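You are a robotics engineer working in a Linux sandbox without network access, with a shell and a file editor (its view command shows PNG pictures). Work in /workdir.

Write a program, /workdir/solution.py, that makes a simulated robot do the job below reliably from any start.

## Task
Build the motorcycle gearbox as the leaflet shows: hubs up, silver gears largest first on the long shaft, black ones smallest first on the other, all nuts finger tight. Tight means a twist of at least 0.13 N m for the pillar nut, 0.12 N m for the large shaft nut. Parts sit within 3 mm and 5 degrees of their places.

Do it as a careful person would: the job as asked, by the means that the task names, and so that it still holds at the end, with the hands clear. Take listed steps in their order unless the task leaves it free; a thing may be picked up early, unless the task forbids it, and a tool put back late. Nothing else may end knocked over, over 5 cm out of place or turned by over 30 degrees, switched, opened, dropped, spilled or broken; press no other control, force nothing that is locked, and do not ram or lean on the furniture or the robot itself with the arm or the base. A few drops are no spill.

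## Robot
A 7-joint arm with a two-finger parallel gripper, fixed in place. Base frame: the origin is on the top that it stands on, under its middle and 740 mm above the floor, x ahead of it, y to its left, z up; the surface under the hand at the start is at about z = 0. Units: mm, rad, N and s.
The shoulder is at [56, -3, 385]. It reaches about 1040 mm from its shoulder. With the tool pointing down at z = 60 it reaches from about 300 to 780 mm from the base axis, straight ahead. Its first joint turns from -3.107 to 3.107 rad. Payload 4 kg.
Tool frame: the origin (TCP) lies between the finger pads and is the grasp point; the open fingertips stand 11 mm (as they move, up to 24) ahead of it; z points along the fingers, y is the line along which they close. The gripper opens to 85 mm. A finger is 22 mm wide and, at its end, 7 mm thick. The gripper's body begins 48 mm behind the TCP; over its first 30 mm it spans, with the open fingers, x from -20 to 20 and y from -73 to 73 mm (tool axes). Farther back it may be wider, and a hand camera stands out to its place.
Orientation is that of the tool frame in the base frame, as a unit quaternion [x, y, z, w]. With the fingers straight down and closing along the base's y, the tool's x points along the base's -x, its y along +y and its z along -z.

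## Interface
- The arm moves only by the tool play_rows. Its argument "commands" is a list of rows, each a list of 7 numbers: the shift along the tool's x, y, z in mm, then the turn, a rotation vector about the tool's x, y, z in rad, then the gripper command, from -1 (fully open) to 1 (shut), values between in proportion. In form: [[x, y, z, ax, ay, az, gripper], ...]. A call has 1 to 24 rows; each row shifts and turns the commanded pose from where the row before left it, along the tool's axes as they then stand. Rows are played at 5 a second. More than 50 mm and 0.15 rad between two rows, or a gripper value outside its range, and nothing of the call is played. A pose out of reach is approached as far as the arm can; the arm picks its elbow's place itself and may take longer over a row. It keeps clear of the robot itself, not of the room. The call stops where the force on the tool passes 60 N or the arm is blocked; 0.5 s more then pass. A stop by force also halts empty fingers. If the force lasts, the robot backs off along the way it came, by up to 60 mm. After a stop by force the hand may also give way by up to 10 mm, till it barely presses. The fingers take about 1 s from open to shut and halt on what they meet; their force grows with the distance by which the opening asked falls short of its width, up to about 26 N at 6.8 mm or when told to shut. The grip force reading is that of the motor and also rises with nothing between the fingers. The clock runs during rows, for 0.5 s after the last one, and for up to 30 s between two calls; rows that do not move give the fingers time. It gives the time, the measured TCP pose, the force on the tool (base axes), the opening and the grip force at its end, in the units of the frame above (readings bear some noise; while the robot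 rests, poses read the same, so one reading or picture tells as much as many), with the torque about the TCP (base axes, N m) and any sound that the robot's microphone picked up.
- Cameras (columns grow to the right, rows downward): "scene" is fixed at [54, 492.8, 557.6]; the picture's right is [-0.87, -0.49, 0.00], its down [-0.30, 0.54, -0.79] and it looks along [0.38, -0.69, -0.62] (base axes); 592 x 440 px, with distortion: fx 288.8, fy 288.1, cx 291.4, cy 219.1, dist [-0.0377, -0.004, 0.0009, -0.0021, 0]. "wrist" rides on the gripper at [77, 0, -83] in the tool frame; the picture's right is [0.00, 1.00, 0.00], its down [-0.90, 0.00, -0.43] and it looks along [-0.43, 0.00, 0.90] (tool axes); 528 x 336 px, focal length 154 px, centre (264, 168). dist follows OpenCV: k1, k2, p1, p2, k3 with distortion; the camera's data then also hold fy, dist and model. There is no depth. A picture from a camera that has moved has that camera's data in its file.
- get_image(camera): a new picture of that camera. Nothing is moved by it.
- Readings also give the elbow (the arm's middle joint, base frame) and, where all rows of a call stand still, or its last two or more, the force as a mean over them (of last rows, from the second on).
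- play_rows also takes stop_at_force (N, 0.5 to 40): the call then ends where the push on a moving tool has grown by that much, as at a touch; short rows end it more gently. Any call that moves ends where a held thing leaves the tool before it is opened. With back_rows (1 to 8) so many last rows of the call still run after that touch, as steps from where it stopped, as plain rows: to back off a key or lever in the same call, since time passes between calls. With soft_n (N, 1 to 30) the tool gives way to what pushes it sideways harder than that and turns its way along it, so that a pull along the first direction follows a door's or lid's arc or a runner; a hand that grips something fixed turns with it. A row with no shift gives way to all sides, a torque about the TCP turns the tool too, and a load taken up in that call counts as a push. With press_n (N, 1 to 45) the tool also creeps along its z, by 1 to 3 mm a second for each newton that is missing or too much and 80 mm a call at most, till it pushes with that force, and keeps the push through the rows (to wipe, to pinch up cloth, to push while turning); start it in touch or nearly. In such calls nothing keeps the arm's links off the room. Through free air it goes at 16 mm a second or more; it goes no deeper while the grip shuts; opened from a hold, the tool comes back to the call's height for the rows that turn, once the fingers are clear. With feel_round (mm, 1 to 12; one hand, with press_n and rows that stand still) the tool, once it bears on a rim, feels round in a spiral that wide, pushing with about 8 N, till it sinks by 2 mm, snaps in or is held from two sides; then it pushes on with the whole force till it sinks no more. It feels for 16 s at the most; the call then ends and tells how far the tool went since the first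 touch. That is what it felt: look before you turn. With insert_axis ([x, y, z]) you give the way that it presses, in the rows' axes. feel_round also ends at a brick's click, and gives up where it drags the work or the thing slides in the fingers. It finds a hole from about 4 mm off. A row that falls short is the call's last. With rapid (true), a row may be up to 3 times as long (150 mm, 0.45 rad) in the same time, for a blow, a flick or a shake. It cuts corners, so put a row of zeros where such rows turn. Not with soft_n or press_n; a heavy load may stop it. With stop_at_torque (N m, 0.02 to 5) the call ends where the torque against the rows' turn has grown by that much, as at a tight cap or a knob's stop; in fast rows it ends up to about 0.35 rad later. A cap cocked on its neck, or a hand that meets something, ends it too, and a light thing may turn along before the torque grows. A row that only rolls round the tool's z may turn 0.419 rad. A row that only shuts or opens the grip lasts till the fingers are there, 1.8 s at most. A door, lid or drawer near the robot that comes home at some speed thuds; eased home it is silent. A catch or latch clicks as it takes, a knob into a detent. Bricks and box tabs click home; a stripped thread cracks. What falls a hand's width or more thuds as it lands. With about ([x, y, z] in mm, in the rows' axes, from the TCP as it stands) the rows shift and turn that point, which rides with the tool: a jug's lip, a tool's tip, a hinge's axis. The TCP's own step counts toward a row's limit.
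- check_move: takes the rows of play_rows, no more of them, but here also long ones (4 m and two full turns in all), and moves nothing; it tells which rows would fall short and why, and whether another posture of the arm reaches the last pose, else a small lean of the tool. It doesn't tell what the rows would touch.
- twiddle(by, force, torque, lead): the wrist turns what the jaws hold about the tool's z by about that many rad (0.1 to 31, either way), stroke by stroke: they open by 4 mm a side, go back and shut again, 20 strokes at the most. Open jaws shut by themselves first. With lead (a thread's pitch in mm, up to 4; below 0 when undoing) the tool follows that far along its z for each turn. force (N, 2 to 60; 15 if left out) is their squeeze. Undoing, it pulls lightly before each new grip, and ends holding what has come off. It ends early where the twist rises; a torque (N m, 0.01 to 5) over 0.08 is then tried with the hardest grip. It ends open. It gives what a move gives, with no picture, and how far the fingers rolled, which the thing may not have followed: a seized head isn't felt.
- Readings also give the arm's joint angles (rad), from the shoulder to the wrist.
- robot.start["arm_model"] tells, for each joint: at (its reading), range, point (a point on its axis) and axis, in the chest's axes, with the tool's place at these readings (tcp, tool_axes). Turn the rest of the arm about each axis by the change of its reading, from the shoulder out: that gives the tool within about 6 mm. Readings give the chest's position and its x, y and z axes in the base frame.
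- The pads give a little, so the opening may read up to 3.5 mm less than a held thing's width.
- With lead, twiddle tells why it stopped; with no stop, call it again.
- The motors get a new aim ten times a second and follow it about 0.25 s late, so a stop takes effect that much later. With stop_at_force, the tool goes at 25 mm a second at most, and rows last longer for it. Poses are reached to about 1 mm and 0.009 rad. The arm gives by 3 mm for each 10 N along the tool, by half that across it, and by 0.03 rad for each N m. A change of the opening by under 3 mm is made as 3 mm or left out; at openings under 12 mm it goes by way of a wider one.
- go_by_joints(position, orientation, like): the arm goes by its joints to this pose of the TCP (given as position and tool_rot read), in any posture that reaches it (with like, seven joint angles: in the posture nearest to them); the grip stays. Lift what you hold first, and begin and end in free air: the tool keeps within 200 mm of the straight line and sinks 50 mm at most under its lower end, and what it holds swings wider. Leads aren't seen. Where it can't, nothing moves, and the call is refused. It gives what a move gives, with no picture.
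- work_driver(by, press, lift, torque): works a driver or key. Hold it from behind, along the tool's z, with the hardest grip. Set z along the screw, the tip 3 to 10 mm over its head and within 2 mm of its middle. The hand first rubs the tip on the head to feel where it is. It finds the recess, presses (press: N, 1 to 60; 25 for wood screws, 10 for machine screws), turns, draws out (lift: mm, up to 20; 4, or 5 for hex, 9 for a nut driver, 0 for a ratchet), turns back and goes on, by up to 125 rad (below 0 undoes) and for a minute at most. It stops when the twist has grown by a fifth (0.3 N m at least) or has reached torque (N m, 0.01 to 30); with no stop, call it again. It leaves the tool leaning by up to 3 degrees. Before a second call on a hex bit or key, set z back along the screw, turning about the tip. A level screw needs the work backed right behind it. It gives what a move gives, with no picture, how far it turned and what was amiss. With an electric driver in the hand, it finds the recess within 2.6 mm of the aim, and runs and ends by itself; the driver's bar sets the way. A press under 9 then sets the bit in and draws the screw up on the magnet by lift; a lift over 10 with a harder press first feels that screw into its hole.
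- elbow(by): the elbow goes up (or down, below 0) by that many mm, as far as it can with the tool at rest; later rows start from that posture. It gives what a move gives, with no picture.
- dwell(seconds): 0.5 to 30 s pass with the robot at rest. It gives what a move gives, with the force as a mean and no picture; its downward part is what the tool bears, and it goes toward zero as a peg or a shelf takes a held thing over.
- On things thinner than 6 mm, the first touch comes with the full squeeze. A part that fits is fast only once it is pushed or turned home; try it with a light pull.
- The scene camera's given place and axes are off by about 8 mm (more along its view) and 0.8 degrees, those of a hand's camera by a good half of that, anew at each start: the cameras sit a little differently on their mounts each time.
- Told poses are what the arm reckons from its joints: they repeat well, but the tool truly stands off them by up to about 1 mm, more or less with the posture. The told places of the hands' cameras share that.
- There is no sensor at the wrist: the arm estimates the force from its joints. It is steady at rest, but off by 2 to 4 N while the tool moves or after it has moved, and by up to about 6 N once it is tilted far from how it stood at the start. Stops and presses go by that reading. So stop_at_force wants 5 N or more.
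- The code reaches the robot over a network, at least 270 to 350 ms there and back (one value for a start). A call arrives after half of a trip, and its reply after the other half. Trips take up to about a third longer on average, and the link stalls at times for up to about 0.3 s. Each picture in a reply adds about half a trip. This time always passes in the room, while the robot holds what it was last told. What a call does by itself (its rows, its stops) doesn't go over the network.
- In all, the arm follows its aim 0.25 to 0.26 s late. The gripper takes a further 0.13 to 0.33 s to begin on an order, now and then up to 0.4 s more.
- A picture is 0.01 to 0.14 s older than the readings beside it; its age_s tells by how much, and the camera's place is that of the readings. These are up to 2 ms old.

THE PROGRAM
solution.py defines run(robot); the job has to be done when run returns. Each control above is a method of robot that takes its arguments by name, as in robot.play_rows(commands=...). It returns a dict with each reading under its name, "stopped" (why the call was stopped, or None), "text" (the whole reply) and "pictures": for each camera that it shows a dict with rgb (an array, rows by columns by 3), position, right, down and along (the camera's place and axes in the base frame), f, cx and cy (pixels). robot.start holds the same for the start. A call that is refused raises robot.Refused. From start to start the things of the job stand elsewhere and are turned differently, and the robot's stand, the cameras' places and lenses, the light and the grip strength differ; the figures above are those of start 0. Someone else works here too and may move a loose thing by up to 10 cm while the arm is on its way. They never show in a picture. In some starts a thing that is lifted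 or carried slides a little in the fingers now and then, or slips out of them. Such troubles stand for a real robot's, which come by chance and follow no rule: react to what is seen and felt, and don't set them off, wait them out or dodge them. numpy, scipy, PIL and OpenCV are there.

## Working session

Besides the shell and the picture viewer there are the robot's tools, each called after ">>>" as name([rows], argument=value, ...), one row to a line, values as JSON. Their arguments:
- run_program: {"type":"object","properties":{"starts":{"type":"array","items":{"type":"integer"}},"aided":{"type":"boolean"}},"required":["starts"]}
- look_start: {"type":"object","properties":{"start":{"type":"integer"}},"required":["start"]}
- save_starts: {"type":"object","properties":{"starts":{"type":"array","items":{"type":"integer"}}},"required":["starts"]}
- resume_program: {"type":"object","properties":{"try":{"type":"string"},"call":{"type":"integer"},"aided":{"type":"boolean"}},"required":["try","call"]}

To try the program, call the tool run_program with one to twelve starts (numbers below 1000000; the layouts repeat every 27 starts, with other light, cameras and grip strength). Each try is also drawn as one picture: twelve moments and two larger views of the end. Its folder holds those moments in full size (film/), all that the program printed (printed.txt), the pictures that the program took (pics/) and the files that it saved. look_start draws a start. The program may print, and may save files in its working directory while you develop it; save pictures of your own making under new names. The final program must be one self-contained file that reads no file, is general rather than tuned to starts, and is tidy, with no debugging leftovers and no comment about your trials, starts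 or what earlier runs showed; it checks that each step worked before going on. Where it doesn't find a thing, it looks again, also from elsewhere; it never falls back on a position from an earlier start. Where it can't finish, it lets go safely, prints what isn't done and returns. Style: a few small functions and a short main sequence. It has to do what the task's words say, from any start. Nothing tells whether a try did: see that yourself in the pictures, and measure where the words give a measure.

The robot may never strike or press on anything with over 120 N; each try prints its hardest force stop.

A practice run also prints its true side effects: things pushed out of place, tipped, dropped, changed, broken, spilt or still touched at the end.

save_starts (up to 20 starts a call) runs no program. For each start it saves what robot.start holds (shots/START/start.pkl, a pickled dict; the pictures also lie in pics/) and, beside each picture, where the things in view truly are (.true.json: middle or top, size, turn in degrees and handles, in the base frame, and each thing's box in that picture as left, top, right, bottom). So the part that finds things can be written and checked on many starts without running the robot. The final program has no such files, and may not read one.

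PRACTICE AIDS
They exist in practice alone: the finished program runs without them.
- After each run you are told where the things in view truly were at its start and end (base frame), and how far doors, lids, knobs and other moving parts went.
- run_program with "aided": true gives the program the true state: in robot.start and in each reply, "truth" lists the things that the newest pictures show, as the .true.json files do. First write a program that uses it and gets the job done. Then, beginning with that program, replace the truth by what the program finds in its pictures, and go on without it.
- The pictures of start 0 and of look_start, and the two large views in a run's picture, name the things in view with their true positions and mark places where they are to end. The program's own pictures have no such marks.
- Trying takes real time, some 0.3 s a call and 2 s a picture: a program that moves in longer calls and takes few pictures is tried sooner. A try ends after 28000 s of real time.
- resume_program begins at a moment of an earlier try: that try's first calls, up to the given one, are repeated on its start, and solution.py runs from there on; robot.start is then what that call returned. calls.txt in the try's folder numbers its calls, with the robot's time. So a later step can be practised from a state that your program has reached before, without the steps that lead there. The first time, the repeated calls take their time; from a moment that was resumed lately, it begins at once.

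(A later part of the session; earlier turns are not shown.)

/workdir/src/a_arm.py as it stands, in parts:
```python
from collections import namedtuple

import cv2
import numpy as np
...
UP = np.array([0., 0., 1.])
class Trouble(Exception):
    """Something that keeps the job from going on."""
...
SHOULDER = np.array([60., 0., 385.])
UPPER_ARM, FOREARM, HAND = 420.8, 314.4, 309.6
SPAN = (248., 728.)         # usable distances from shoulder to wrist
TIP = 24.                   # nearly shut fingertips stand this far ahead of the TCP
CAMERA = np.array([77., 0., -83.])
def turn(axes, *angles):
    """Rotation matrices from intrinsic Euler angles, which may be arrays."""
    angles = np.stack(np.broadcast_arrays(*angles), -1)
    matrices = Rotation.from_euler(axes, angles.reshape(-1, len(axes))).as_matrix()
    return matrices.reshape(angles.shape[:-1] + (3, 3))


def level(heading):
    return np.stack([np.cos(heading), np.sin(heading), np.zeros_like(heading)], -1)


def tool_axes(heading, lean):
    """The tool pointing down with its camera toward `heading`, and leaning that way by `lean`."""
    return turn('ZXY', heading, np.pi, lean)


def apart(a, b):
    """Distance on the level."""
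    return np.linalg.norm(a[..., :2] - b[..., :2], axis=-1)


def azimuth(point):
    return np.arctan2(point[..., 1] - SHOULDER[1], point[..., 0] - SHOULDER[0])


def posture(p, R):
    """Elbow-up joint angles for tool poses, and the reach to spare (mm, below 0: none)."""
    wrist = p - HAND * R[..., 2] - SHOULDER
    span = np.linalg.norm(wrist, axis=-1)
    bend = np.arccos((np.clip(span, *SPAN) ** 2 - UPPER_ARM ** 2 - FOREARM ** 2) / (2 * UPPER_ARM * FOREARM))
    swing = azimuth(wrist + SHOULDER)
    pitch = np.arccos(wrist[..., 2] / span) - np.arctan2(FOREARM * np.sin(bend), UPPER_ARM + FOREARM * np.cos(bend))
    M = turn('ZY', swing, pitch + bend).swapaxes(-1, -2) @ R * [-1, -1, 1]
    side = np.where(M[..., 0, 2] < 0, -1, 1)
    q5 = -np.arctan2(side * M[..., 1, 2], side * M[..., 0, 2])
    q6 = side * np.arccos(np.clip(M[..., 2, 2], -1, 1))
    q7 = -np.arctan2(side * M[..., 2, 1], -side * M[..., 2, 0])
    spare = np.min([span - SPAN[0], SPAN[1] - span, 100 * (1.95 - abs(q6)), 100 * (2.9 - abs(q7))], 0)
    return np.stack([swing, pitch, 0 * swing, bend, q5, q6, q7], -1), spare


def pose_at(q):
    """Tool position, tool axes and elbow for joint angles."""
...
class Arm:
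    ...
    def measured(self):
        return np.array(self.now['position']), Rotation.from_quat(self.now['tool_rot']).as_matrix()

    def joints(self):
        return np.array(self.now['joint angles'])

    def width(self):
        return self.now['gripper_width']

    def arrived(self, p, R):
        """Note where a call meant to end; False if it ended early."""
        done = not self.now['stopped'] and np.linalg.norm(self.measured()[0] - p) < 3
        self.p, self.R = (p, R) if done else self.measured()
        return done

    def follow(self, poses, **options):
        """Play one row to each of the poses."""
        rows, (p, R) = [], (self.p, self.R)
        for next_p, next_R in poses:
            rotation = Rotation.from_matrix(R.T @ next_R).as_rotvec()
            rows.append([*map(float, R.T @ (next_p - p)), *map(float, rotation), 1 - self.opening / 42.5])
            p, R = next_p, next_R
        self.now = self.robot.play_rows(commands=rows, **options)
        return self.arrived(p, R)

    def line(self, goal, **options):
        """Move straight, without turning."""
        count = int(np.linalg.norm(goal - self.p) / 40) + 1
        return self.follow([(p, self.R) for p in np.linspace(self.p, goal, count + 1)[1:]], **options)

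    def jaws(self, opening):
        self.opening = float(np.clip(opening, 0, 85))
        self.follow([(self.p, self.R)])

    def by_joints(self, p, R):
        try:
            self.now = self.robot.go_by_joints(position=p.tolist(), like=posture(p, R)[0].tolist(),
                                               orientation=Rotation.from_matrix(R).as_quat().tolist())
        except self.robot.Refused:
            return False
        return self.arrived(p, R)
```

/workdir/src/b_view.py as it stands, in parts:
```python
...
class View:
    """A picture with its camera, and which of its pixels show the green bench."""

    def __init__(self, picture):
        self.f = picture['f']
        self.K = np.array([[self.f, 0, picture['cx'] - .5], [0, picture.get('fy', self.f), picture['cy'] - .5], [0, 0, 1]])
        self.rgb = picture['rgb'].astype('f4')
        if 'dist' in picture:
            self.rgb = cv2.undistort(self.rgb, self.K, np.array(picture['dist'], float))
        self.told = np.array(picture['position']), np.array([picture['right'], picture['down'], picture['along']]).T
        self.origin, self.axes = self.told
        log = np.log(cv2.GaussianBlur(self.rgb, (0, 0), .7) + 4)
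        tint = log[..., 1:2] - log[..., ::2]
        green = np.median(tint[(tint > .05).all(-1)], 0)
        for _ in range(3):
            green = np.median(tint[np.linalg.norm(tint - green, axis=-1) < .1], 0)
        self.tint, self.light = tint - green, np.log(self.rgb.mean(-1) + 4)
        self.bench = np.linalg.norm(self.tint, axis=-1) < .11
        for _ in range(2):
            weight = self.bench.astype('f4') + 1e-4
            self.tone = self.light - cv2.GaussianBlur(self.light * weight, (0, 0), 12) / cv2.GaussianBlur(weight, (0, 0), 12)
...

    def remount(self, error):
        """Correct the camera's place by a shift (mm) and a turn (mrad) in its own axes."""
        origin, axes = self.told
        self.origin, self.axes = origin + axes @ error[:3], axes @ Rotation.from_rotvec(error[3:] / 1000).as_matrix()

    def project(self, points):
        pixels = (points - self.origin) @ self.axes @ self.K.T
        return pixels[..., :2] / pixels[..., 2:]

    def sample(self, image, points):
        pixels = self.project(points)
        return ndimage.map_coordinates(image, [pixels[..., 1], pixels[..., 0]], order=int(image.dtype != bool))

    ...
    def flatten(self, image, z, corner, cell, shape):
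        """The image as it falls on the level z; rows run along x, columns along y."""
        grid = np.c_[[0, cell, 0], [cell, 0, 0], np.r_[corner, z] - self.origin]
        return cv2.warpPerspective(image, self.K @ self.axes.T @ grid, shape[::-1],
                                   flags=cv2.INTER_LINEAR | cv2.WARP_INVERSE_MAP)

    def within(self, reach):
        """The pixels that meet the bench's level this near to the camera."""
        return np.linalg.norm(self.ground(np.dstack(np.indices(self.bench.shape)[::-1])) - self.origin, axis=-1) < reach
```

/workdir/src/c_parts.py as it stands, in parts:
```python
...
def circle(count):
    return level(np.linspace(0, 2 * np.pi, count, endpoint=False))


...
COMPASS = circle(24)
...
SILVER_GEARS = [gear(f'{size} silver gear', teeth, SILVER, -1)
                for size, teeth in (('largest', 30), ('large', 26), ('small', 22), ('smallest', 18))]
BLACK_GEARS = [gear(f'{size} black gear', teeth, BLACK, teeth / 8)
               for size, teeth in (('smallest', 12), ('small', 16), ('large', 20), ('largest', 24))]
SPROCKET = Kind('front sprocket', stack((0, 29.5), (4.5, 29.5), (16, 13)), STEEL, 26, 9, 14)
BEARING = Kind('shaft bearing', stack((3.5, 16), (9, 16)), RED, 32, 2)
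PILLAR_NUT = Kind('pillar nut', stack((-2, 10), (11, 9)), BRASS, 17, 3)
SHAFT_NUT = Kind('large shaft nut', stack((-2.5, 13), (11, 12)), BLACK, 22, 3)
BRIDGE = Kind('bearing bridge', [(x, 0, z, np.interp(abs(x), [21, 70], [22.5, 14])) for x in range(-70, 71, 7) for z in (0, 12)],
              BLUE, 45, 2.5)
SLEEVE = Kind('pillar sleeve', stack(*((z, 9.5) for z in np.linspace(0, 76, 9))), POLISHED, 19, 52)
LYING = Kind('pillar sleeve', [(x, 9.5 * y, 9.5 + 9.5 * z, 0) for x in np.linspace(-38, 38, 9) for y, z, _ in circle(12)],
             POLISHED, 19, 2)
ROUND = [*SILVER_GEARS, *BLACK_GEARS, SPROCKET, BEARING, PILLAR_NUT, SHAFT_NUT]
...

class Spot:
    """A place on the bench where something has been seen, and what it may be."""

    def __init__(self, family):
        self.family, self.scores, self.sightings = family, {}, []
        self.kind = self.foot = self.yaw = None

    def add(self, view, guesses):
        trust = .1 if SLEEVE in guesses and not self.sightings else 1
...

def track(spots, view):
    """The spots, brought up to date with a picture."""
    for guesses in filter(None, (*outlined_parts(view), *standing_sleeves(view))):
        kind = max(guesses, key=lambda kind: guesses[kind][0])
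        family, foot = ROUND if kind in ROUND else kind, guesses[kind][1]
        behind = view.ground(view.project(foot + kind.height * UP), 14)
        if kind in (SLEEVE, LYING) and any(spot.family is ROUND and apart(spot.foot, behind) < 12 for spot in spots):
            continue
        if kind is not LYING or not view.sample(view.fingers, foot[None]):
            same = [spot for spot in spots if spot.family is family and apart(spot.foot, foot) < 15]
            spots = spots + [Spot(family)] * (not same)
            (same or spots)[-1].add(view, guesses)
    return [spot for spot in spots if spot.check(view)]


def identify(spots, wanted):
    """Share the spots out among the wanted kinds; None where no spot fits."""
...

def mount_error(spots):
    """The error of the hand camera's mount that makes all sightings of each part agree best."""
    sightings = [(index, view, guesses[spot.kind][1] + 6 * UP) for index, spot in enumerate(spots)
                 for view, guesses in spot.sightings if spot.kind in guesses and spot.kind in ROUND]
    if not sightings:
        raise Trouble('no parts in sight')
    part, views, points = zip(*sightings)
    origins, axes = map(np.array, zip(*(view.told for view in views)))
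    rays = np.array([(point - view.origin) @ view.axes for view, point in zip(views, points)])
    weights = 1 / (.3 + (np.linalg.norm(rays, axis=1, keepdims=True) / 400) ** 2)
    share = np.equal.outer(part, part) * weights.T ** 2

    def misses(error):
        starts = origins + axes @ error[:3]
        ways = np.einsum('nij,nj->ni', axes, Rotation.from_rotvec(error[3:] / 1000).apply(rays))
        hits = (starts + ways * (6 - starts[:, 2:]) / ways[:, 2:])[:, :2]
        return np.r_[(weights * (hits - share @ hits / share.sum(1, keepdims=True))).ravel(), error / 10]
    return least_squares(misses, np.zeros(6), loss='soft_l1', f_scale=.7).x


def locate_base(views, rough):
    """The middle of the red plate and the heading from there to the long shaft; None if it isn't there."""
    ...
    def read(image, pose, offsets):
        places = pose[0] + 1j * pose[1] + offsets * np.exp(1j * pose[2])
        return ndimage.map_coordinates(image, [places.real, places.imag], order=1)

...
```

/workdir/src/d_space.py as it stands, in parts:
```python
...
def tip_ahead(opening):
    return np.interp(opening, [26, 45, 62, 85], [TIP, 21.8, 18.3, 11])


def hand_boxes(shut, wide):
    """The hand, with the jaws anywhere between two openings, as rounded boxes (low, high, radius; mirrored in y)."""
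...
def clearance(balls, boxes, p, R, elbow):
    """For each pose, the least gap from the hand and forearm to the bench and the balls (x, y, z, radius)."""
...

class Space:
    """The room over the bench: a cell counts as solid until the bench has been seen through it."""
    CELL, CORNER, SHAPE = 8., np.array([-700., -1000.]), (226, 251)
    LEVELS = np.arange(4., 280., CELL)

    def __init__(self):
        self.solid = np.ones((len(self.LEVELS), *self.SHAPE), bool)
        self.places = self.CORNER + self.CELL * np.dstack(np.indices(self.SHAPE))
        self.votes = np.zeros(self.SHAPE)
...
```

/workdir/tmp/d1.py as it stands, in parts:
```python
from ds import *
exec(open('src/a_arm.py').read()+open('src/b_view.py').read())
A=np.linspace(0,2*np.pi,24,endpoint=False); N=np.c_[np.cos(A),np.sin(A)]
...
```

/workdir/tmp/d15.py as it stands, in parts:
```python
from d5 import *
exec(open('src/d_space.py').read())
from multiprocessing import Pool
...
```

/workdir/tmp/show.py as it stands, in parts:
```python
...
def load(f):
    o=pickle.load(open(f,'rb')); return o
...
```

View /workdir/tmp/a.png

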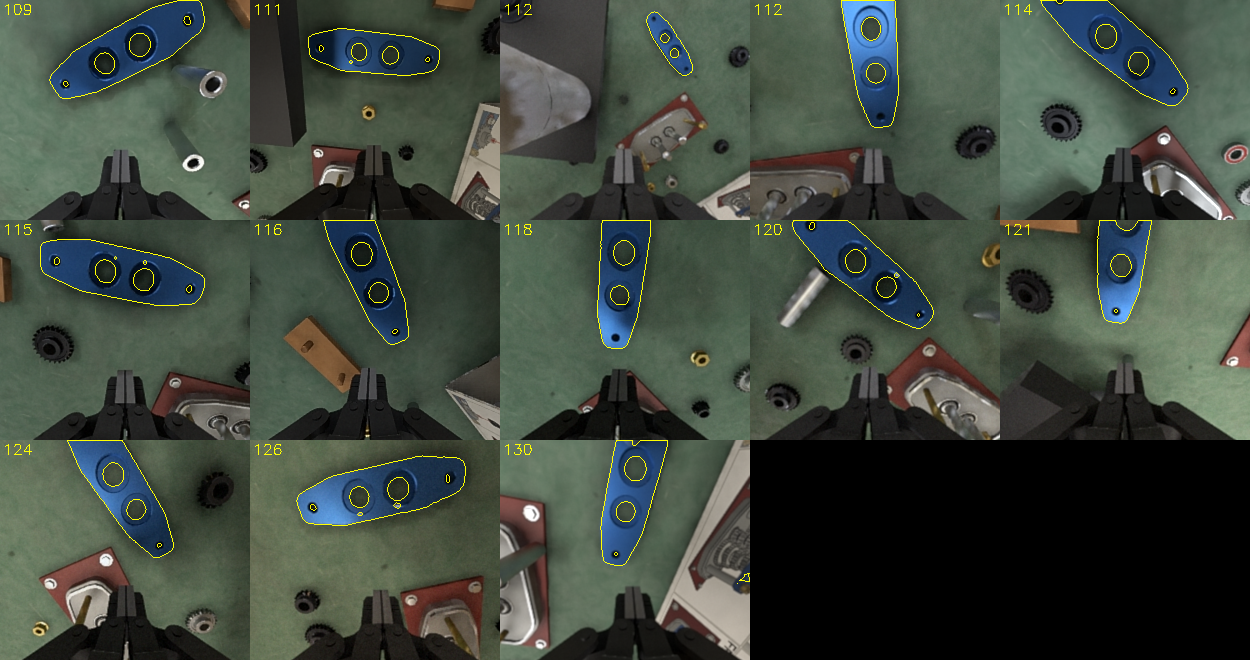

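```bash
cd /workdir; python - <<'E'
s=open('src/a_arm.py').read()
old=s[s.index("    def arrived(self"):]
new='''    def arrived(self, p, R):
        """Note where a call meant to end; False if it ended elsewhere."""
        done = not self.now['stopped'] and np.linalg.norm(self.measured()[0] - p) < 4
        self.p, self.R = (p, R) if done else self.measured()
        return done

    def play(self, rows, **options):
        self.now = self.robot.play_rows(commands=[[*map(float, row), 1 - self.opening / 42.5] for row in rows], **options)

    def follow(self, poses, **options):
        """Play one row to each of the poses."""
        poses = list(poses)
        rows = [[*R.T @ (next_p - p), *Rotation.from_matrix(R.T @ next_R).as_rotvec()]
                for (p, R), (next_p, next_R) in zip([(self.p, self.R)] + poses, poses[:24])]
        self.play(rows, **options)
        return self.arrived(*poses[len(rows) - 1]) and (len(poses) <= 24 or self.follow(poses[24:], **options))

    def line(self, goal, **options):
        """Move straight, without turning."""
        count = int(np.linalg.norm(goal - self.p) / 40) + 1
        return self.follow([(p, self.R) for p in np.linspace(self.p, goal, count + 1)[1:]], **options)

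    def twist(self, centre, angles, rises, **options):
        """Turn about the upright through `centre`, to each of the angles and rises from here."""
        return self.follow([(centre + Z @ (self.p - centre) + rise * UP, Z @ self.R)
                            for Z, rise in zip(turn('Z', angles), rises)], **options)

    def feel(self, reach):
        """Press down lightly and feel round for the hole."""
        self.play(np.zeros((2, 6)), press_n=8, feel_round=reach, insert_axis=(-self.R[2]).tolist())
        self.p, self.R = self.measured()

    def jaws(self, opening):
        self.opening = float(opening)
        self.follow([(self.p, self.R)])

    def swing(self, q):
        """Go to these joint angles; by rows where the robot refuses to go by its joints."""
        p, R, _ = pose_at(q)
        try:
            self.now = self.robot.go_by_joints(position=p.tolist(), like=q.tolist(),
                                               orientation=Rotation.from_matrix(R).as_quat().tolist())
            return self.arrived(p, R)
        except self.robot.Refused:
            p, R, _ = pose_at(np.linspace(posture(self.p, self.R)[0], q, 400))
            turns = Rotation.from_matrix(R[:-1].swapaxes(1, 2) @ R[1:]).magnitude()
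            rows = np.maximum(np.linalg.norm(np.diff(p, axis=0), axis=1) / 40, turns / .12).cumsum()
            return self.follow((p[i], R[i]) for i in np.r_[np.searchsorted(rows, np.arange(1, rows[-1])), -1])
'''
s=s.replace(old,new).replace("from collections import namedtuple\n","from collections import namedtuple\nfrom itertools import product\n")
s=s.replace('''def posture(p, R):''','''def between(a, b):
    """The angle between two headings."""
    return abs((a - b + np.pi) % (2 * np.pi) - np.pi)


def posture(p, R):''')
s=s.replace('''    def joints(self):
        return np.array(self.now['joint angles'])

''','')
open('src/a_arm.py','w').write(s)

s=open('src/b_view.py').read()
s=s.replace('''    """A picture with its camera, and which of its pixels show the green bench."""

    def __init__(self, picture):
        self.f = picture['f']
        self.K = np.array([[self.f, 0, picture['cx'] - .5], [0, picture.get('fy', self.f), picture['cy'] - .5], [0, 0, 1]])
        self.rgb = picture['rgb'].astype('f4')
        if 'dist' in picture:
            self.rgb = cv2.undistort(self.rgb, self.K, np.array(picture['dist'], float))
        self.told = np.array(picture['position']), np.array([picture['right'], picture['down'], picture['along']]).T
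        self.origin, self.axes = self.told
        log = np.log(cv2.GaussianBlur(self.rgb, (0, 0), .7) + 4)
''','''    """A picture of the hand camera, sorted into bench and things.
    `mount` corrects the camera's place by a shift (mm) and a turn (mrad) in its own axes."""

    def __init__(self, picture, mount):
        self.f = picture['f']
        self.K = np.array([[self.f, 0, picture['cx'] - .5], [0, self.f, picture['cy'] - .5], [0, 0, 1]])
        axes = np.array([picture['right'], picture['down'], picture['along']]).T
        self.origin = picture['position'] + axes @ mount[:3]
        self.axes = axes @ Rotation.from_rotvec(mount[3:] / 1000).as_matrix()
        self.rgb = picture['rgb'].astype('f4')
        log = np.log(cv2.GaussianBlur(self.rgb, (0, 0), .7) + 4)
''')
s=s[:s.index("    def remount(")]+s[s.index("    def project("):]
open('src/b_view.py','w').write(s)

s=open('src/c_parts.py').read()
old=s[s.index("class Spot:"):s.index("def track(")]
new='''Sighting = namedtuple('Sighting', 'origin axes guesses')


class Spot:
    """A place on the bench where something has been seen, and what it may be."""

    def __init__(self, family):
        self.family, self.scores, self.sightings = family, {}, []
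        self.kind = self.foot = self.yaw = None

    def add(self, view, guesses):
        trust = .1 if SLEEVE in guesses and not self.sightings else 1
        self.sightings.append(Sighting(view.origin, view.axes, guesses))
        for kind, (score, foot, _) in guesses.items():
            nearness = 300 / max(np.linalg.norm(foot - view.origin), 200)
            self.scores[kind] = self.scores.get(kind, 0) + trust * score * nearness ** 2
        self.settle(max(self.scores, key=self.scores.get))

    def settle(self, kind):
        """Take it for this kind, and place it by the latest sighting from close above, else by the best."""
        origins, feet, yaws = map(np.array, zip(*((origin, *guesses[kind][1:])
                                                  for origin, _, guesses in self.sightings[::-1] if kind in guesses)))
        best = (np.maximum(origins[:, 2], 290) + 3 * np.maximum(apart(feet, origins) - .7 * origins[:, 2], 0)).argmin()
        if kind is SLEEVE:  # it may stand on something flat
            rays = feet + kind.height * UP - origins
            tries = [feet + rays * rise / rays[:, 2:] for rise in (0, 6, 12)]
            feet = min(tries, key=lambda hits: abs(hits - np.median(hits, 0)).mean() + hits[0, 2] / 50)
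        self.kind, self.foot, self.yaw = kind, feet[best], yaws[best]

    def balls(self):
        return self.kind.balls(self.foot, self.yaw)

    def seen_in(self, view):
        return self.sightings[-1].origin is view.origin

    def doubt(self, factor):
        self.scores = {kind: factor * score for kind, score in self.scores.items()}

    def check(self, view):
        """Doubt the spot if a picture that should show it doesn't; False if it shows bare bench there."""
        probes = self.foot + self.kind.height * UP + np.vstack([r * circle(8) for r in np.linspace(3, .8 * self.kind.radius, 4)])
        ray = probes.mean(0) - view.origin
        if self.seen_in(view) or ray @ view.axes[:, 2] < 50 or np.linalg.norm(ray) > 600:
            return True
        if view.sample(~view.fingers, probes).all() and ray[2] < -.8 * max(np.linalg.norm(ray), 120):
            self.doubt(.7)
        return not view.sample(view.bench, probes).all()


'''
s=s.replace(old,new)
old=s[s.index("def mount_error("):s.index("    weights = 1 / (.3")]
new='''def mount_error(spots):
    """The further correction of the hand camera's mount that makes all sightings of each part agree best."""
    sightings = [(index, origin, axes, (guesses[spot.kind][1] + 6 * UP - origin) @ axes) for index, spot in enumerate(spots)
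                 for origin, axes, guesses in spot.sightings if spot.kind in guesses and spot.kind in ROUND]
    if not sightings:
        raise Trouble('no parts are in sight')
    part, origins, axes, rays = map(np.array, zip(*sightings))
'''
s=s.replace(old,new)
open('src/c_parts.py','w').write(s)

s=open('src/d_space.py').read()
old=s[s.index("class Space:"):]
new='''def column(x, y, low, top, radius):
    """An upright post as a row of balls."""
    return [(x, y, z, radius) for z in np.linspace(low, top - .7 * radius, int(1.5 * (top - low) / radius))]


def slab(low, high, top, radius):
    """A level plate between two corners as a layer of balls."""
    xs, ys = (np.linspace(a + radius, b - radius, int((b - a) / (radius + 3))) for a, b in zip(low, high))
    return [(x, y, top - radius, radius) for x in xs for y in ys]


STAND = np.array(column(-55, 165, 100, 1000, 35) + column(60, 0, 100, 440, 55) + slab((-87, -130), (122, 215), 100, 10)
                 + [(x, y, 30, 30) for x, y, _ in 95 * COMPASS])


class Space:
    """The room over the bench: a cell counts as solid until the bench has been seen through it."""
    CELL, CORNER, SHAPE = 8., np.array([-700., -1000.]), (226, 251)
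    LEVELS = np.arange(4., 280., CELL)

    def __init__(self):
        self.solid = np.ones((len(self.LEVELS), *self.SHAPE), bool)
        self.places = self.CORNER + self.CELL * np.dstack(np.indices(self.SHAPE))
        self.green, self.red, self.inland = np.zeros((3, *self.SHAPE))
        self.seen_from = np.full(self.SHAPE, np.inf)
        self.walls = np.zeros((0, 3))

    def carve(self, view):
        def flat(mask, z=0.):
            return view.flatten(mask.astype('u1'), z, self.CORNER, self.CELL, self.SHAPE) > 0
        seen, away = flat(view.within(800) & ~view.fingers), apart(self.places, view.origin)
        self.green += seen * np.where(flat(view.bench), 1, -1) / (away + 100)
        self.red += flat(view.red & view.within(650))
        self.seen_from[seen] = np.minimum(self.seen_from, away)[seen]
        through = ndimage.binary_erosion(view.bench & view.within(900), np.ones((5, 5)))
        for solid, z in zip(self.solid, self.LEVELS[self.LEVELS < view.origin[2] - 30]):
            solid &= ~flat(through, z)
        self.outline(np.argwhere(ndimage.binary_opening(self.green > 0, iterations=4)))

    def outline(self, cells):
        """How far each place lies inside the bench's outline; a wall may stand at each edge far from the robot."""
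        if len(cells):
            hull = cv2.convexHull(cells.astype('i4'))[:, 0]
            inside = cv2.fillConvexPoly(np.zeros(self.SHAPE, 'u1'), hull[:, ::-1].copy(), 1)
            self.inland = self.CELL * ndimage.distance_transform_edt(inside)
            outward = (np.roll(hull, -1, 0) - hull)[:, ::-1] * [1, -1]
            outward = outward / np.linalg.norm(outward, axis=1, keepdims=True)
            reach = np.sum(outward * (self.CORNER + self.CELL * hull - SHOULDER[:2]), 1)
            self.walls = np.c_[outward, reach][reach > 430]

    def wall_gaps(self, p, R):
        points = np.array([p, p + R @ CAMERA, p - HAND * R[..., 2]])[..., :2] - SHOULDER[:2]
        return np.min(np.min(self.walls[:, 2] - points @ self.walls[:, :2].T, -1, initial=999) - [[55], [35], [55]], 0)

    def under(self, balls):
        """The places under and just round these balls."""
        mask = np.zeros(self.SHAPE, 'u1')
        for row, place, size in np.unique(np.round(np.c_[balls[:, :2] - self.CORNER, balls[:, 3] + 15] / self.CELL), axis=0):
            cv2.circle(mask, (int(place), int(row)), int(size), 1, -1)
        return mask > 0

    def clutter(self, known):
        """The surface of whatever else stands on the bench, overhanging by 45 degrees at most, as balls."""
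        solid = self.solid & ~self.under(known)
        solid[0] &= self.inland > 40
        for below, layer in zip(solid, solid[1:]):
            layer &= ndimage.maximum_filter(below, 3)
        height, row, place = np.nonzero(solid & ~ndimage.binary_erosion(solid))
        return np.c_[self.places[row, place], self.LEVELS[height], np.full(len(height), 3.)]

    def next_look(self, near, height, allowed):
        """The middle of a stretch of bench not yet seen well from this height, or None."""
        away = apart(self.places, SHOULDER)
        unseen = (self.inland > 60) & (self.seen_from > height / 2) & (away > 130) & (away < 1000)
        allowed = allowed & (self.inland > 120) & (away > 260) & (away < 900) & (abs(azimuth(self.places)) < 2.1)
        gain = ndimage.gaussian_filter(unseen * 1., height / 38) * allowed
        return self.best(gain / (400 + apart(self.places, near))) if gain.max() > .12 else None

    def reddest(self):
        return self.best(ndimage.gaussian_filter(np.minimum(self.red, 8) * (self.red > 2) * (self.inland > 60), 10))

    def best(self, worth):
        return np.r_[self.places.reshape(-1, 2)[worth.argmax()], 0]
'''
s=s.replace(old,new)
open('src/d_space.py','w').write(s)
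E
cat > src/e_worker.py <<'E'


# ---------------------------------------------------------------- looking and getting about

class Scout(Arm):
    """The arm with its hand camera and what it has found out about the bench."""

    def __init__(self, robot, wanted):
        super().__init__(robot)
        self.wanted = wanted        # the kinds still to be fitted, the next one first
        self.fixed = STAND          # balls of all that stays where it is
        self.load = []              # the box round what the hand holds
        self.pictures, self.mount = [], np.zeros(6)
        self.space, self.spots = Space(), []

    def parts(self):
        return identify(self.spots, self.wanted)

    def obstacles(self, but=None):
        known = np.vstack([self.fixed, *(spot.balls() for spot in self.parts() if spot)])
        loose = [spot.balls() for spot in self.spots if spot is not but and max(spot.scores.values()) > 2.5]
        return np.vstack([self.fixed, *loose, self.space.clutter(known)])

    def gaps(self, balls, boxes, p, R):
        """For each pose, the least of what the arm has to spare in reach and in room (mm)."""
        p, R = np.array(p), np.broadcast_to(R, (len(p), 3, 3))
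        q, spare = posture(p, R)
        gaps = np.minimum(self.space.wall_gaps(p, R), np.where(spare < 0, spare - 50, spare + 2))
        able = spare >= 0
        if able.any():
            gaps[able] = np.minimum(gaps[able], clearance(balls, boxes, *pose_at(q[able])))
        return gaps

    def routes(self, p, R):
        """Ways to a pose as lists of joint angles: straight, then higher and nearer to the robot."""
        start, goal = posture(self.p, self.R)[0], posture(p, R)[0]
        yield [start, goal]
        for reach, rise in product((1000, 560, 430), (0, 40, 90, 150, 220)):
            height, vias = min(max(self.p[2], p[2]) + rise, 380), []
            for end, axes in (self.p, self.R), (p, R):
                via = SHOULDER + (end - SHOULDER) * min(1, reach / apart(end, SHOULDER))
                via[2] = max(end[2], height)
                if np.linalg.norm(via - end) > 20:
                    vias.append(np.clip(posture(via, axes)[0], -JOINT_LIMITS, JOINT_LIMITS))
            yield [start, *vias, goal]

    def travel(self, p, R):
        """Go to a pose by the first route that is clear, else by the clearest."""
        balls, boxes, rated = self.obstacles(), hand_boxes(0, self.opening) + self.load, []
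        for stops in self.routes(p, R):
            path = pose_at(np.vstack([np.linspace(a, b, 16) for a, b in zip(stops, stops[1:])]))
            gaps = np.minimum(clearance(balls, boxes, *path), self.space.wall_gaps(*path[:2]))
            lack = np.maximum(min(25, gaps[0] - 4, gaps[-1] - 4) - gaps, 0)
            rated.append((np.sum(lack ** 2), len(rated), stops))
            if not lack.any():
                break
        stops = min(rated)[2]
        for a, b in zip(stops, stops[1:]):
            if not all(self.swing(q) for q in np.linspace(a, b, int(abs(a[0] - b[0])) + 2)[1:]):
                raise Trouble('a move was cut short')

    def take_in(self, picture):
        view = View(picture, self.mount)
        self.space.carve(view)
        self.spots = track(self.spots, view)
        return view

    def look(self):
        self.pictures.append(self.robot.get_image(camera='wrist')['pictures']['wrist'])
        return self.take_in(self.pictures[-1])

    def look_at(self, target, nearest, swivel=0.):
        """Take a picture from as straight above and as near as can be; None if there is no such pose."""
        swivels, lean, distance = (values.ravel() for values in np.meshgrid(
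            np.radians(np.arange(-150, 181, 30)), np.radians([-30, -20, -10, 0, 15, 30, 45, 60]),
            nearest + np.array([0, 40, 90, 150, 230])))
        R = tool_axes(azimuth(target) + swivel + swivels, lean)
        aside = np.clip(lean, -.14, .26)
        p = target - np.einsum('nij,nj->ni', R, CAMERA + distance[:, None] * turn('Y', -aside)[..., 2])
        q, spare = posture(p, R)
        awkward = 2 * abs(q[:, 4]) + 20 * np.maximum(q[:, 0] - 1.4, 0) + 20 * np.maximum(-q[:, 1], 0)
        cost = 10 * abs(lean) + 30 * abs(lean - aside) + 3 * abs(swivels) + distance / 20 + awkward
        balls, boxes = self.obstacles(), hand_boxes(0, self.opening)
        for i in np.argsort(cost):
            if spare[i] > 0 and self.gaps(balls, boxes, p[i:i + 1], R[i])[0] > 15:
                self.travel(p[i], R[i])
                return self.look()
        return None

    def sweep(self, height, swivel=0., enough=lambda: False):
        """Look over the bench, beginning near the hand."""
        allowed = True
        self.space.seen_from[:] = np.inf
        while not enough() and (place := self.space.next_look(self.p, height, allowed)) is not None:
            allowed = allowed & (apart(self.space.places, place) > 100)
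            self.look_at(place, height, swivel)

    def calibrate(self):
        """Correct the camera's mount, and go through all pictures again."""
        self.mount = self.mount + mount_error(filter(None, self.parts()))
        self.space, self.spots = Space(), []
        for picture in self.pictures:
            self.take_in(picture)

    def study(self):
        """Map the bench and the parts; the middle of the gearbox's base and its heading."""
        self.look()
        self.sweep(420)
        rough = self.space.reddest()
        for offset, swivel, distance in ((-100j, -1.6, 330), (0, -1.6, 280), (70, 0, 300), (-70, 0, 330),
                                         (0, 1.6, 280), (100j, 1.6, 330)):
            self.look_at(rough + abs(offset) * level(azimuth(rough) + np.angle(offset)), distance, swivel)
        self.calibrate()
        self.sweep(320, .8, lambda: all(self.parts()))
        base = locate_base((View(picture, self.mount) for picture in self.pictures), rough)
        if not base:
            raise Trouble('the base is not in sight')
        return base

    def find(self):
        """The spot of the next part, fresh from a close look."""
        for swivel in 0, 0, 1.2, -1.2, .6, -.6:
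            self.sweep(320, swivel, lambda: self.parts()[0])
            spot = self.parts()[0]
            if not spot:
                break
            view = self.look_at(spot.foot, 170 + spot.kind.radius + spot.kind.height, swivel)
            if not (view and spot.seen_in(view)):
                spot.doubt(.5)
            elif spot is self.parts()[0]:
                return spot
        raise Trouble(f'the {self.wanted[0].name} is not in sight')
E
cat > src/f_job.py <<'E'


# ---------------------------------------------------------------- the job

# A part goes on the post `along` the base's middle line. Its foot meets the post at the height `entry`
# and ends at `seat`; a nut is screwed for the last `thread` mm of the way.
Step = namedtuple('Step', 'kind along seat entry thread pitch', defaults=(0, 0))
LONG, SHORT, PILLARS = 21, -21, (70, -70)
STEPS = [*(step for silver, black, seat in zip(SILVER_GEARS, BLACK_GEARS, (23, 41, 59, 77))
           for step in (Step(silver, LONG, seat, 139), Step(black, SHORT, seat, 116))),
         *(Step(SLEEVE, along, 20, 122.5) for along in PILLARS),
         Step(BRIDGE, 0, 96, 122.5), Step(BEARING, LONG, 100, 139), Step(BEARING, SHORT, 100, 116),
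         *(Step(PILLAR_NUT, along, 108, 122.5, 7, 1.25) for along in PILLARS),
         Step(SPROCKET, LONG, 109, 139), Step(SHAFT_NUT, LONG, 125, 139, 8, 1.5)]
BASE = np.array(slab((-117, -55), (117, 55), 6, 3) + slab((-97, -47), (97, 47), 22, 5)
                + column(LONG, 0, 20, 139, 7) + column(SHORT, 0, 20, 116, 7)
                + column(PILLARS[0], 0, 20, 122.5, 5) + column(PILLARS[1], 0, 20, 122.5, 5))
OVER = 165.     # a foot at this height passes over the posts
TOUCH = 7       # N
TIGHT = .22     # N m, well over what the nuts need
LEANS = np.radians([0, 8, -8, 15, -15, 22, -22, 30, -30, 38, -38, 45, 52, 58])

Way = namedtuple('Way', 'worth gap heading lean height', defaults=(0,))


def headings(kind, yaw):
    return yaw + np.linspace(0, 2 * np.pi, 2 if kind in (BRIDGE, LYING) else 24, endpoint=False)


def grip_pose(kind, foot, heading, lean):
    """Where the tool grips a part: the lowest corner of the fingertips at the kind's floor, and near its axis."""
    R, edge = tool_axes(heading, lean), -7 * np.clip(lean / .26, -1, 1)
    point = foot + (kind.floor + (11 - abs(edge)) * abs(np.sin(lean))) * UP
    if kind is LYING:
        point = point - 12 * np.sign(lean) * level(heading)
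    return point - R @ [edge, 0, tip_ahead(kind.width)], R


def held_as(kind, lean):
    """A gripped part's foot in the tool frame, and the lean at which the part is upright."""
    p, R = grip_pose(kind, np.zeros(3), 0., lean)
    if kind is LYING:
        return ([38 * np.sign(lean), 0, 9.5] - p) @ R, lean - np.copysign(np.pi / 2, lean)
    return -p @ R, lean


class Fitter(Scout):
    """Takes the parts and fits them."""

    def __init__(self, robot):
        super().__init__(robot, [step.kind for step in STEPS])
        self.middle = self.yaw = self.taken_at = None

    def prepare(self):
        self.jaws(30)
        self.line(np.r_[self.p[:2], max(self.p[2], 340)])
        self.middle, self.yaw = self.study()
        self.fixed = np.vstack([STAND, np.c_[self.middle + BASE[:, :3] @ turn('Z', self.yaw).T, BASE[:, 3]]])

    def post(self, step, height=0.):
        return self.middle + step.along * level(self.yaw) + height * UP

    def way_to_take(self, kind, foot, heading, lean, balls):
        p, R = grip_pose(kind, foot, heading, lean)
        stops = [p, p - 45 * R[:, 2], p - 90 * R[:, 2], p + 40 * UP, p + 80 * UP]
        gap = self.gaps(balls, hand_boxes(kind.width, kind.width + 12), stops, R).min()
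        return Way(min(gap, 12) - between(heading, azimuth(foot)), gap, heading, lean)

    def way_to_fit(self, step, hold, heading, lean, balls):
        """`height` is the lowest to which the hand can bring the part's foot."""
        R, rest = tool_axes(heading, lean), step.seat + step.thread
        drops = np.array([38, 30, 24, 18, 14, 10, 6, 3, 0])
        heights = np.r_[OVER, step.entry, rest + drops[drops <= max(step.entry - 14 - rest, 10 - 1.25 * step.thread)]]
        stops = [self.post(step, height) - R @ hold for height in heights]
        gaps = np.minimum.accumulate(self.gaps(balls, hand_boxes(step.kind.width + 3, step.kind.width + 10), stops, R))
        height = heights[gaps >= min(gaps[2], 2)].min()
        gap = gaps[heights == height][0]
        return Way(min(gap, 6) - (height - rest) / 5 - between(heading, azimuth(stops[0])), gap, heading, lean, height)

    def plan(self, step, spot):
        """The least lean at which the part can be both taken and fitted, with the best headings for that."""
        balls, plans = self.obstacles(but=spot), []
        near = balls[apart(balls, self.middle) < 500]
        for lean in LEANS[abs(LEANS) > .45] if spot.kind is LYING else LEANS:
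            hold, upright = held_as(spot.kind, lean)
            take = max(self.way_to_take(spot.kind, spot.foot, heading, lean, balls) for heading in headings(spot.kind, spot.yaw))
            fit = max(self.way_to_fit(step, hold, heading, upright, near) for heading in headings(step.kind, self.yaw))
            plans.append((min(take.gap - 2, fit.gap, 2) - abs(lean), take, fit))
            if take.gap > 4 and fit.gap >= 2:
                break
        return max(plans)[1:]

    def holds(self, kind):
        return -4 < self.width() - kind.width < .17 * kind.width + 1

    def take(self, spot, way):
        """Hover for a last look, grip the part and lift it."""
        kind, foot = spot.kind, spot.foot
        self.jaws(kind.width + 12)
        p, R = grip_pose(kind, foot, way.heading, way.lean)
        self.travel(p - 90 * R[:, 2], R)
        self.look()
        heading = way.heading if kind not in (BRIDGE, LYING) else min(headings(kind, spot.yaw), key=lambda h: between(h, way.heading))
        if spot is not self.parts()[0] or apart(spot.foot, foot) > 10 or between(heading, way.heading) > .13:
            raise Trouble(f'the {kind.name} is no longer where it was')
        if self.way_to_take(kind, spot.foot, heading, way.lean, self.obstacles(but=spot)).gap < min(way.gap - 4, 0):
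            raise Trouble(f'something is in the way of the {kind.name}')
        p, R = grip_pose(kind, spot.foot, heading, way.lean)
        self.follow([(p - back * R[:, 2], R) for back in (70, 40)])
        self.line(p, stop_at_force=TOUCH)
        if np.linalg.norm(self.p - p) > 3.5:
            raise Trouble(f'the fingers met something on their way to the {kind.name}')
        self.jaws(0)
        if not self.holds(kind):
            raise Trouble(f'the fingers missed the {kind.name}')
        points = (spot.balls()[:, :3] - p) @ R
        self.load, self.taken_at = [(points.min(0), points.max(0), 0)], (self.p, self.R)
        self.space.solid[:, self.space.under(spot.balls())] = False
        self.spots.remove(spot)
        if not (self.line(self.p + 80 * UP) and self.holds(kind)):
            raise Trouble(f'the {kind.name} did not come up')

    def lower(self, step, hold, way):
        """Bring the held part over its post and down along it, feeling for the post and for the other gear's teeth."""
        def foot():
            return self.p + self.R @ hold
        R = tool_axes(way.heading, way.lean)
        self.travel(self.post(step, OVER) - R @ hold, R)
        goal = way.height - 3 * (way.height == step.seat + step.thread)
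        for reach in 4, 7, 7, None:
            self.line(self.p + (goal - foot()[2]) * UP, stop_at_force=TOUCH)
            if not self.holds(step.kind):
                raise Trouble(f'the {step.kind.name} slipped from the fingers')
            if foot()[2] < way.height + 2 or not reach:
                break
            if foot()[2] > step.entry - 4:
                self.feel(reach)
            else:
                sway = np.array([1, 2, 3, 2, 1, 0, -1, -2, -3, -2, -1, 0]) * (.09 if step.kind.teeth else .005)
                self.twist(self.post(step), sway, np.linspace(-2, -3, len(sway)))
        if foot()[2] > step.entry - 4:
            raise Trouble(f'the {step.kind.name} does not go on')

    def press_home(self, step, way):
        """Straddle the post and press on the part just let go, to feel that it is on its seat."""
        kind = step.kind
        opening = 14 if kind is SLEEVE else 20 if kind.width < 30 else 24
        p, R = grip_pose(kind, self.post(step, step.seat + kind.height - kind.floor), way.heading, way.lean)
        if kind.width < opening + 4 or self.gaps(self.fixed, hand_boxes(opening, opening)[1:], [p], R)[0] < 1:
            return
        self.line(np.r_[self.p[:2], max(self.p[2] + kind.height - kind.floor, p[2]) + 8])
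        self.jaws(opening)
        self.line(np.r_[self.p[:2], p[2] - 7], stop_at_force=15)
        if abs(self.p[2] - p[2]) > 3.5:
            raise Trouble(f'the {kind.name} is not on its seat')

    def way_to_screw(self, step):
        """The longest stroke, at the least lean, that the arm can make round the nut; `height` is its angle."""
        balls, boxes, ways = self.obstacles(), hand_boxes(step.kind.width + 3, step.kind.width + 12), []
        for stroke, lean, heading in product(np.radians([180, 120, 60]), LEANS[:9], headings(step.kind, 0.)):
            p, R = zip(*(grip_pose(step.kind, self.post(step, step.seat), h, lean) for h in heading - np.linspace(0, stroke, 7)))
            q, spare = posture(np.array(p), np.array(R))
            if spare.min() > 0 and abs(np.diff(q, axis=0)).max() < 1:
                gap = self.gaps(balls, boxes, p + tuple(np.array(p) + 45 * UP), R + R).min()
                worth = min(gap, 2) + min(spare.min(), 30) / 30 + stroke / 2 - 5 * abs(lean)
                ways.append(Way(worth - between(heading - stroke / 2, azimuth(p[0])) / 9, gap, heading, lean, stroke))
        if not ways:
            raise Trouble(f'the {step.kind.name} is out of reach')
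        return max(ways)

    def torque(self, centre):
        """The torque on the tool about the upright through `centre`."""
        return self.now['moment'][2] + np.cross(self.p - centre, self.now['force'])[2] / 1000

    def screw(self, step):
        """Turn the nut down stroke by stroke, until it is tight."""
        kind, centre, way, turned = step.kind, self.post(step, step.seat), self.way_to_screw(step), 0
        p, R = grip_pose(kind, centre, way.heading, way.lean)
        self.jaws(kind.width + 12)
        self.travel(p + 45 * UP, R)
        self.line(p, stop_at_force=TOUCH)
        while turned < 2 * np.pi * (step.thread / step.pitch + 6):
            self.jaws(0)
            if not self.holds(kind):
                raise Trouble(f'the {kind.name} is not on its post')
            angles = np.linspace(0, -way.height, int(way.height / .14) + 2)[1:]
            self.twist(centre, angles, angles * step.pitch / (2 * np.pi), stop_at_torque=.3)
            made = angles[np.argmin([np.linalg.norm(Z @ R - self.R) for Z in turn('Z', angles)])]
            turned, torque = turned - made, self.torque(centre)
            self.jaws(kind.width + 12)
            if torque - self.torque(centre) > TIGHT and turned > 2 * np.pi * (step.thread / step.pitch - 2):
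                return
            self.follow([(centre + Z @ (p - centre), Z @ R) for Z in turn('Z', np.r_[angles[angles > made][::-1], 0])])
        raise Trouble(f'the {kind.name} does not get tight')

    def set_down(self, p, R):
        self.travel(p + 80 * UP, R)
        self.line(p - 3 * UP, stop_at_force=TOUCH)

    def withdraw(self):
        """Let go, on the bench if a part is still held, and rise clear."""
        if self.load and self.width() > 10:
            self.line(np.r_[self.p[:2], max(self.p[2], OVER + 70)])
            self.set_down(*self.taken_at)
        self.load = []
        if self.opening < 10:
            self.jaws(max(self.width() + 10, 30))
        self.line(np.r_[self.p[:2], max(self.p[2] + 20, OVER + 30)])

    def fit(self, step):
        spot = self.find()
        take, way = self.plan(step, spot)
        if min(take.gap, way.gap) < -5:
            raise Trouble(f'there is no room to move the {step.kind.name}')
        self.take(spot, take)
        self.lower(step, held_as(spot.kind, take.lean)[0], way)
        self.load = []
        self.jaws(self.width() + 10)
        if not step.thread:
            self.press_home(step, way)
        self.withdraw()
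        if step.thread:
            self.screw(step)
            self.withdraw()
        self.fixed = np.vstack([self.fixed, step.kind.balls(self.post(step, step.seat), self.yaw)])
        self.wanted.pop(0)

    def persist(self, action, *arguments):
        """Try again after a setback."""
        for left in range(5, -1, -1):
            try:
                return action(*arguments)
            except Trouble:
                self.withdraw()
                if not left:
                    raise


def run(robot):
    fitter = Fitter(robot)
    try:
        fitter.persist(fitter.prepare)
        for step in STEPS:
            fitter.persist(fitter.fit, step)
        print('The gearbox is built.')
    except (Trouble, robot.Refused) as trouble:
        print(f'Stopped because {trouble}. Not fitted:', ', '.join(kind.name for kind in fitter.wanted))
    fitter.line(fitter.p + 80 * UP)
E
sed -i 's/^TIP = 24\./JOINT_LIMITS = np.array([3., 2., 1., 2.6, 2.8, 1.95, 2.9])\nTIP = 24./' src/a_arm.py
python - <<'E'
import pickle
o=pickle.load(open('/workdir/shots/0/start.pkl','rb')); print(o['arm_model']); print(o.keys()); print(o['text'][:1500]); print({k:v for k,v in o['pictures']['wrist'].items() if k!='rgb'})
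E
grep -h twiddle runs/01*/log.txt | head -8 | cut -c1-420
```

```text
{'at': [-0.95679, 0.30264, 0.09582, 1.56835, -0.03211, 1.27357, -2.08584], 'range': [[-3.05433, 3.05433], [-2.19911, 2.19911], [-3.05433, 3.05433], [0.03491, 2.53073], [-3.05433, 3.05433], [-2.04204, 2.04204], [-3.05433, 3.05433]], 'point': [[60.0, 0.0, -128.3], [55.6, -3.1, 0.0], [86.5, -58.0, 200.9], [128.2, -106.1, 401.5], [231.6, -276.4, 340.0], [281.5, -364.5, 308.8], [281.8, -364.0, 141.3]], 'axis': [[0.0, 0.0, 1.0], [0.8174, 0.5761, 0.0], [-0.1717, 0.2436, -0.9546], [0.8662, 0.4988, -0.0285], [-0.4696, 0.8323, 0.2944], [0.8713, 0.4908, 0.0023], [-0.0012, -0.0025, 1.0]], 'slides': [False, False, False, False, False, False, False], 'tcp': [282.0, -363.6, -0.7], 'tool_axes': [[-1.0, 0.002, -0.0012], [0.002, 1.0, 0.0025], [0.0012, 0.0025, -1.0]]}
dict_keys(['stopped', 'text', 'clock', 'position', 'tool_rot', 'force', 'moment', 'gripper_width', 'grip_force', 'joint angles', 'elbow', 'chest position', 'chest axes', 'pictures', 'arm_model'])
clock: 0.0
position: [282.1, -363.6, 384.0]
tool_rot: [0.001, 1.0, 0.001, 0.001]
force: [0.0, 0.0, 0.0]
moment: [0.0, 0.0, 0.0]
gripper_width: 85.1
grip_force: 0.0
joint angles: [-0.956, 0.302, 0.096, 1.569, -0.031, 1.274, -2.086]
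elbow: [128.1, -106.1, 786.1]
chest position: [-0.1, -0.0, 384.8]
chest axes: [[1.0, 0.0, 0.0], [0.0, 1.0, 0.0], [0.0, 0.0, 1.0]]
{'position': array([ 204.6, -364.4,  467.7]), 'right': array([0.0024, 1.    , 0.0035]), 'down': array([ 0.9025, -0.0036,  0.4309]), 'along': array([ 0.4309,  0.0021, -0.9025]), 'f': 153.6, 'cx': 264.0, 'cy': 168.0, 'age_s': 0.036}
twiddle: t=257.4 p=[438.6 -85.  139.3] F=[1.1, 2.0, -0.8] M=[-0.31, 0.22, 0.12] w=26.1 gf=0.0 q3=1.016 mean force: [1.08, 1.93, -0.72] fingers rolled: 15.882 strokes: 6
twiddle: t=330.2 p=[438.7 -84.6 136.2] F=[1.5, 0.7, -1.6] M=[-0.2, 0.16, -0.03] w=26.1 gf=0.1 q3=1.045 mean force: [1.53, 0.63, -1.56] fingers rolled: 15.708 strokes: 6
twiddle: t=371.0 p=[438.7 -84.8 134.9] F=[1.3, 1.3, -2.6] M=[-0.28, 0.04, 0.12] w=26.1 gf=0.1 q3=0.803 mean force: [1.33, 1.41, -2.69] fingers rolled: 5.62 strokes: 4 stopped: the twist at the wrist rose to the torque asked for
twiddle: t=438.0 p=[347.2  16.4 149.6] F=[1.0, 2.2, -1.1] M=[-0.39, 0.09, 0.06] w=0.0 gf=31.9 q3=0.216 mean force: [4.88, 5.01, 9.64] fingers rolled: 4.852 strokes: 3 stopped: the grip shut on nothing
twiddle: t=555.2 p=[410.  -49.4 167.4] F=[3.5, 1.8, -1.1] M=[-0.18, 0.58, 0.07] w=0.0 gf=32.1 q3=0.37 mean force: [3.09, 1.67, 0.15] fingers rolled: 4.224 strokes: 3 stopped: the grip shut on nothing
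```

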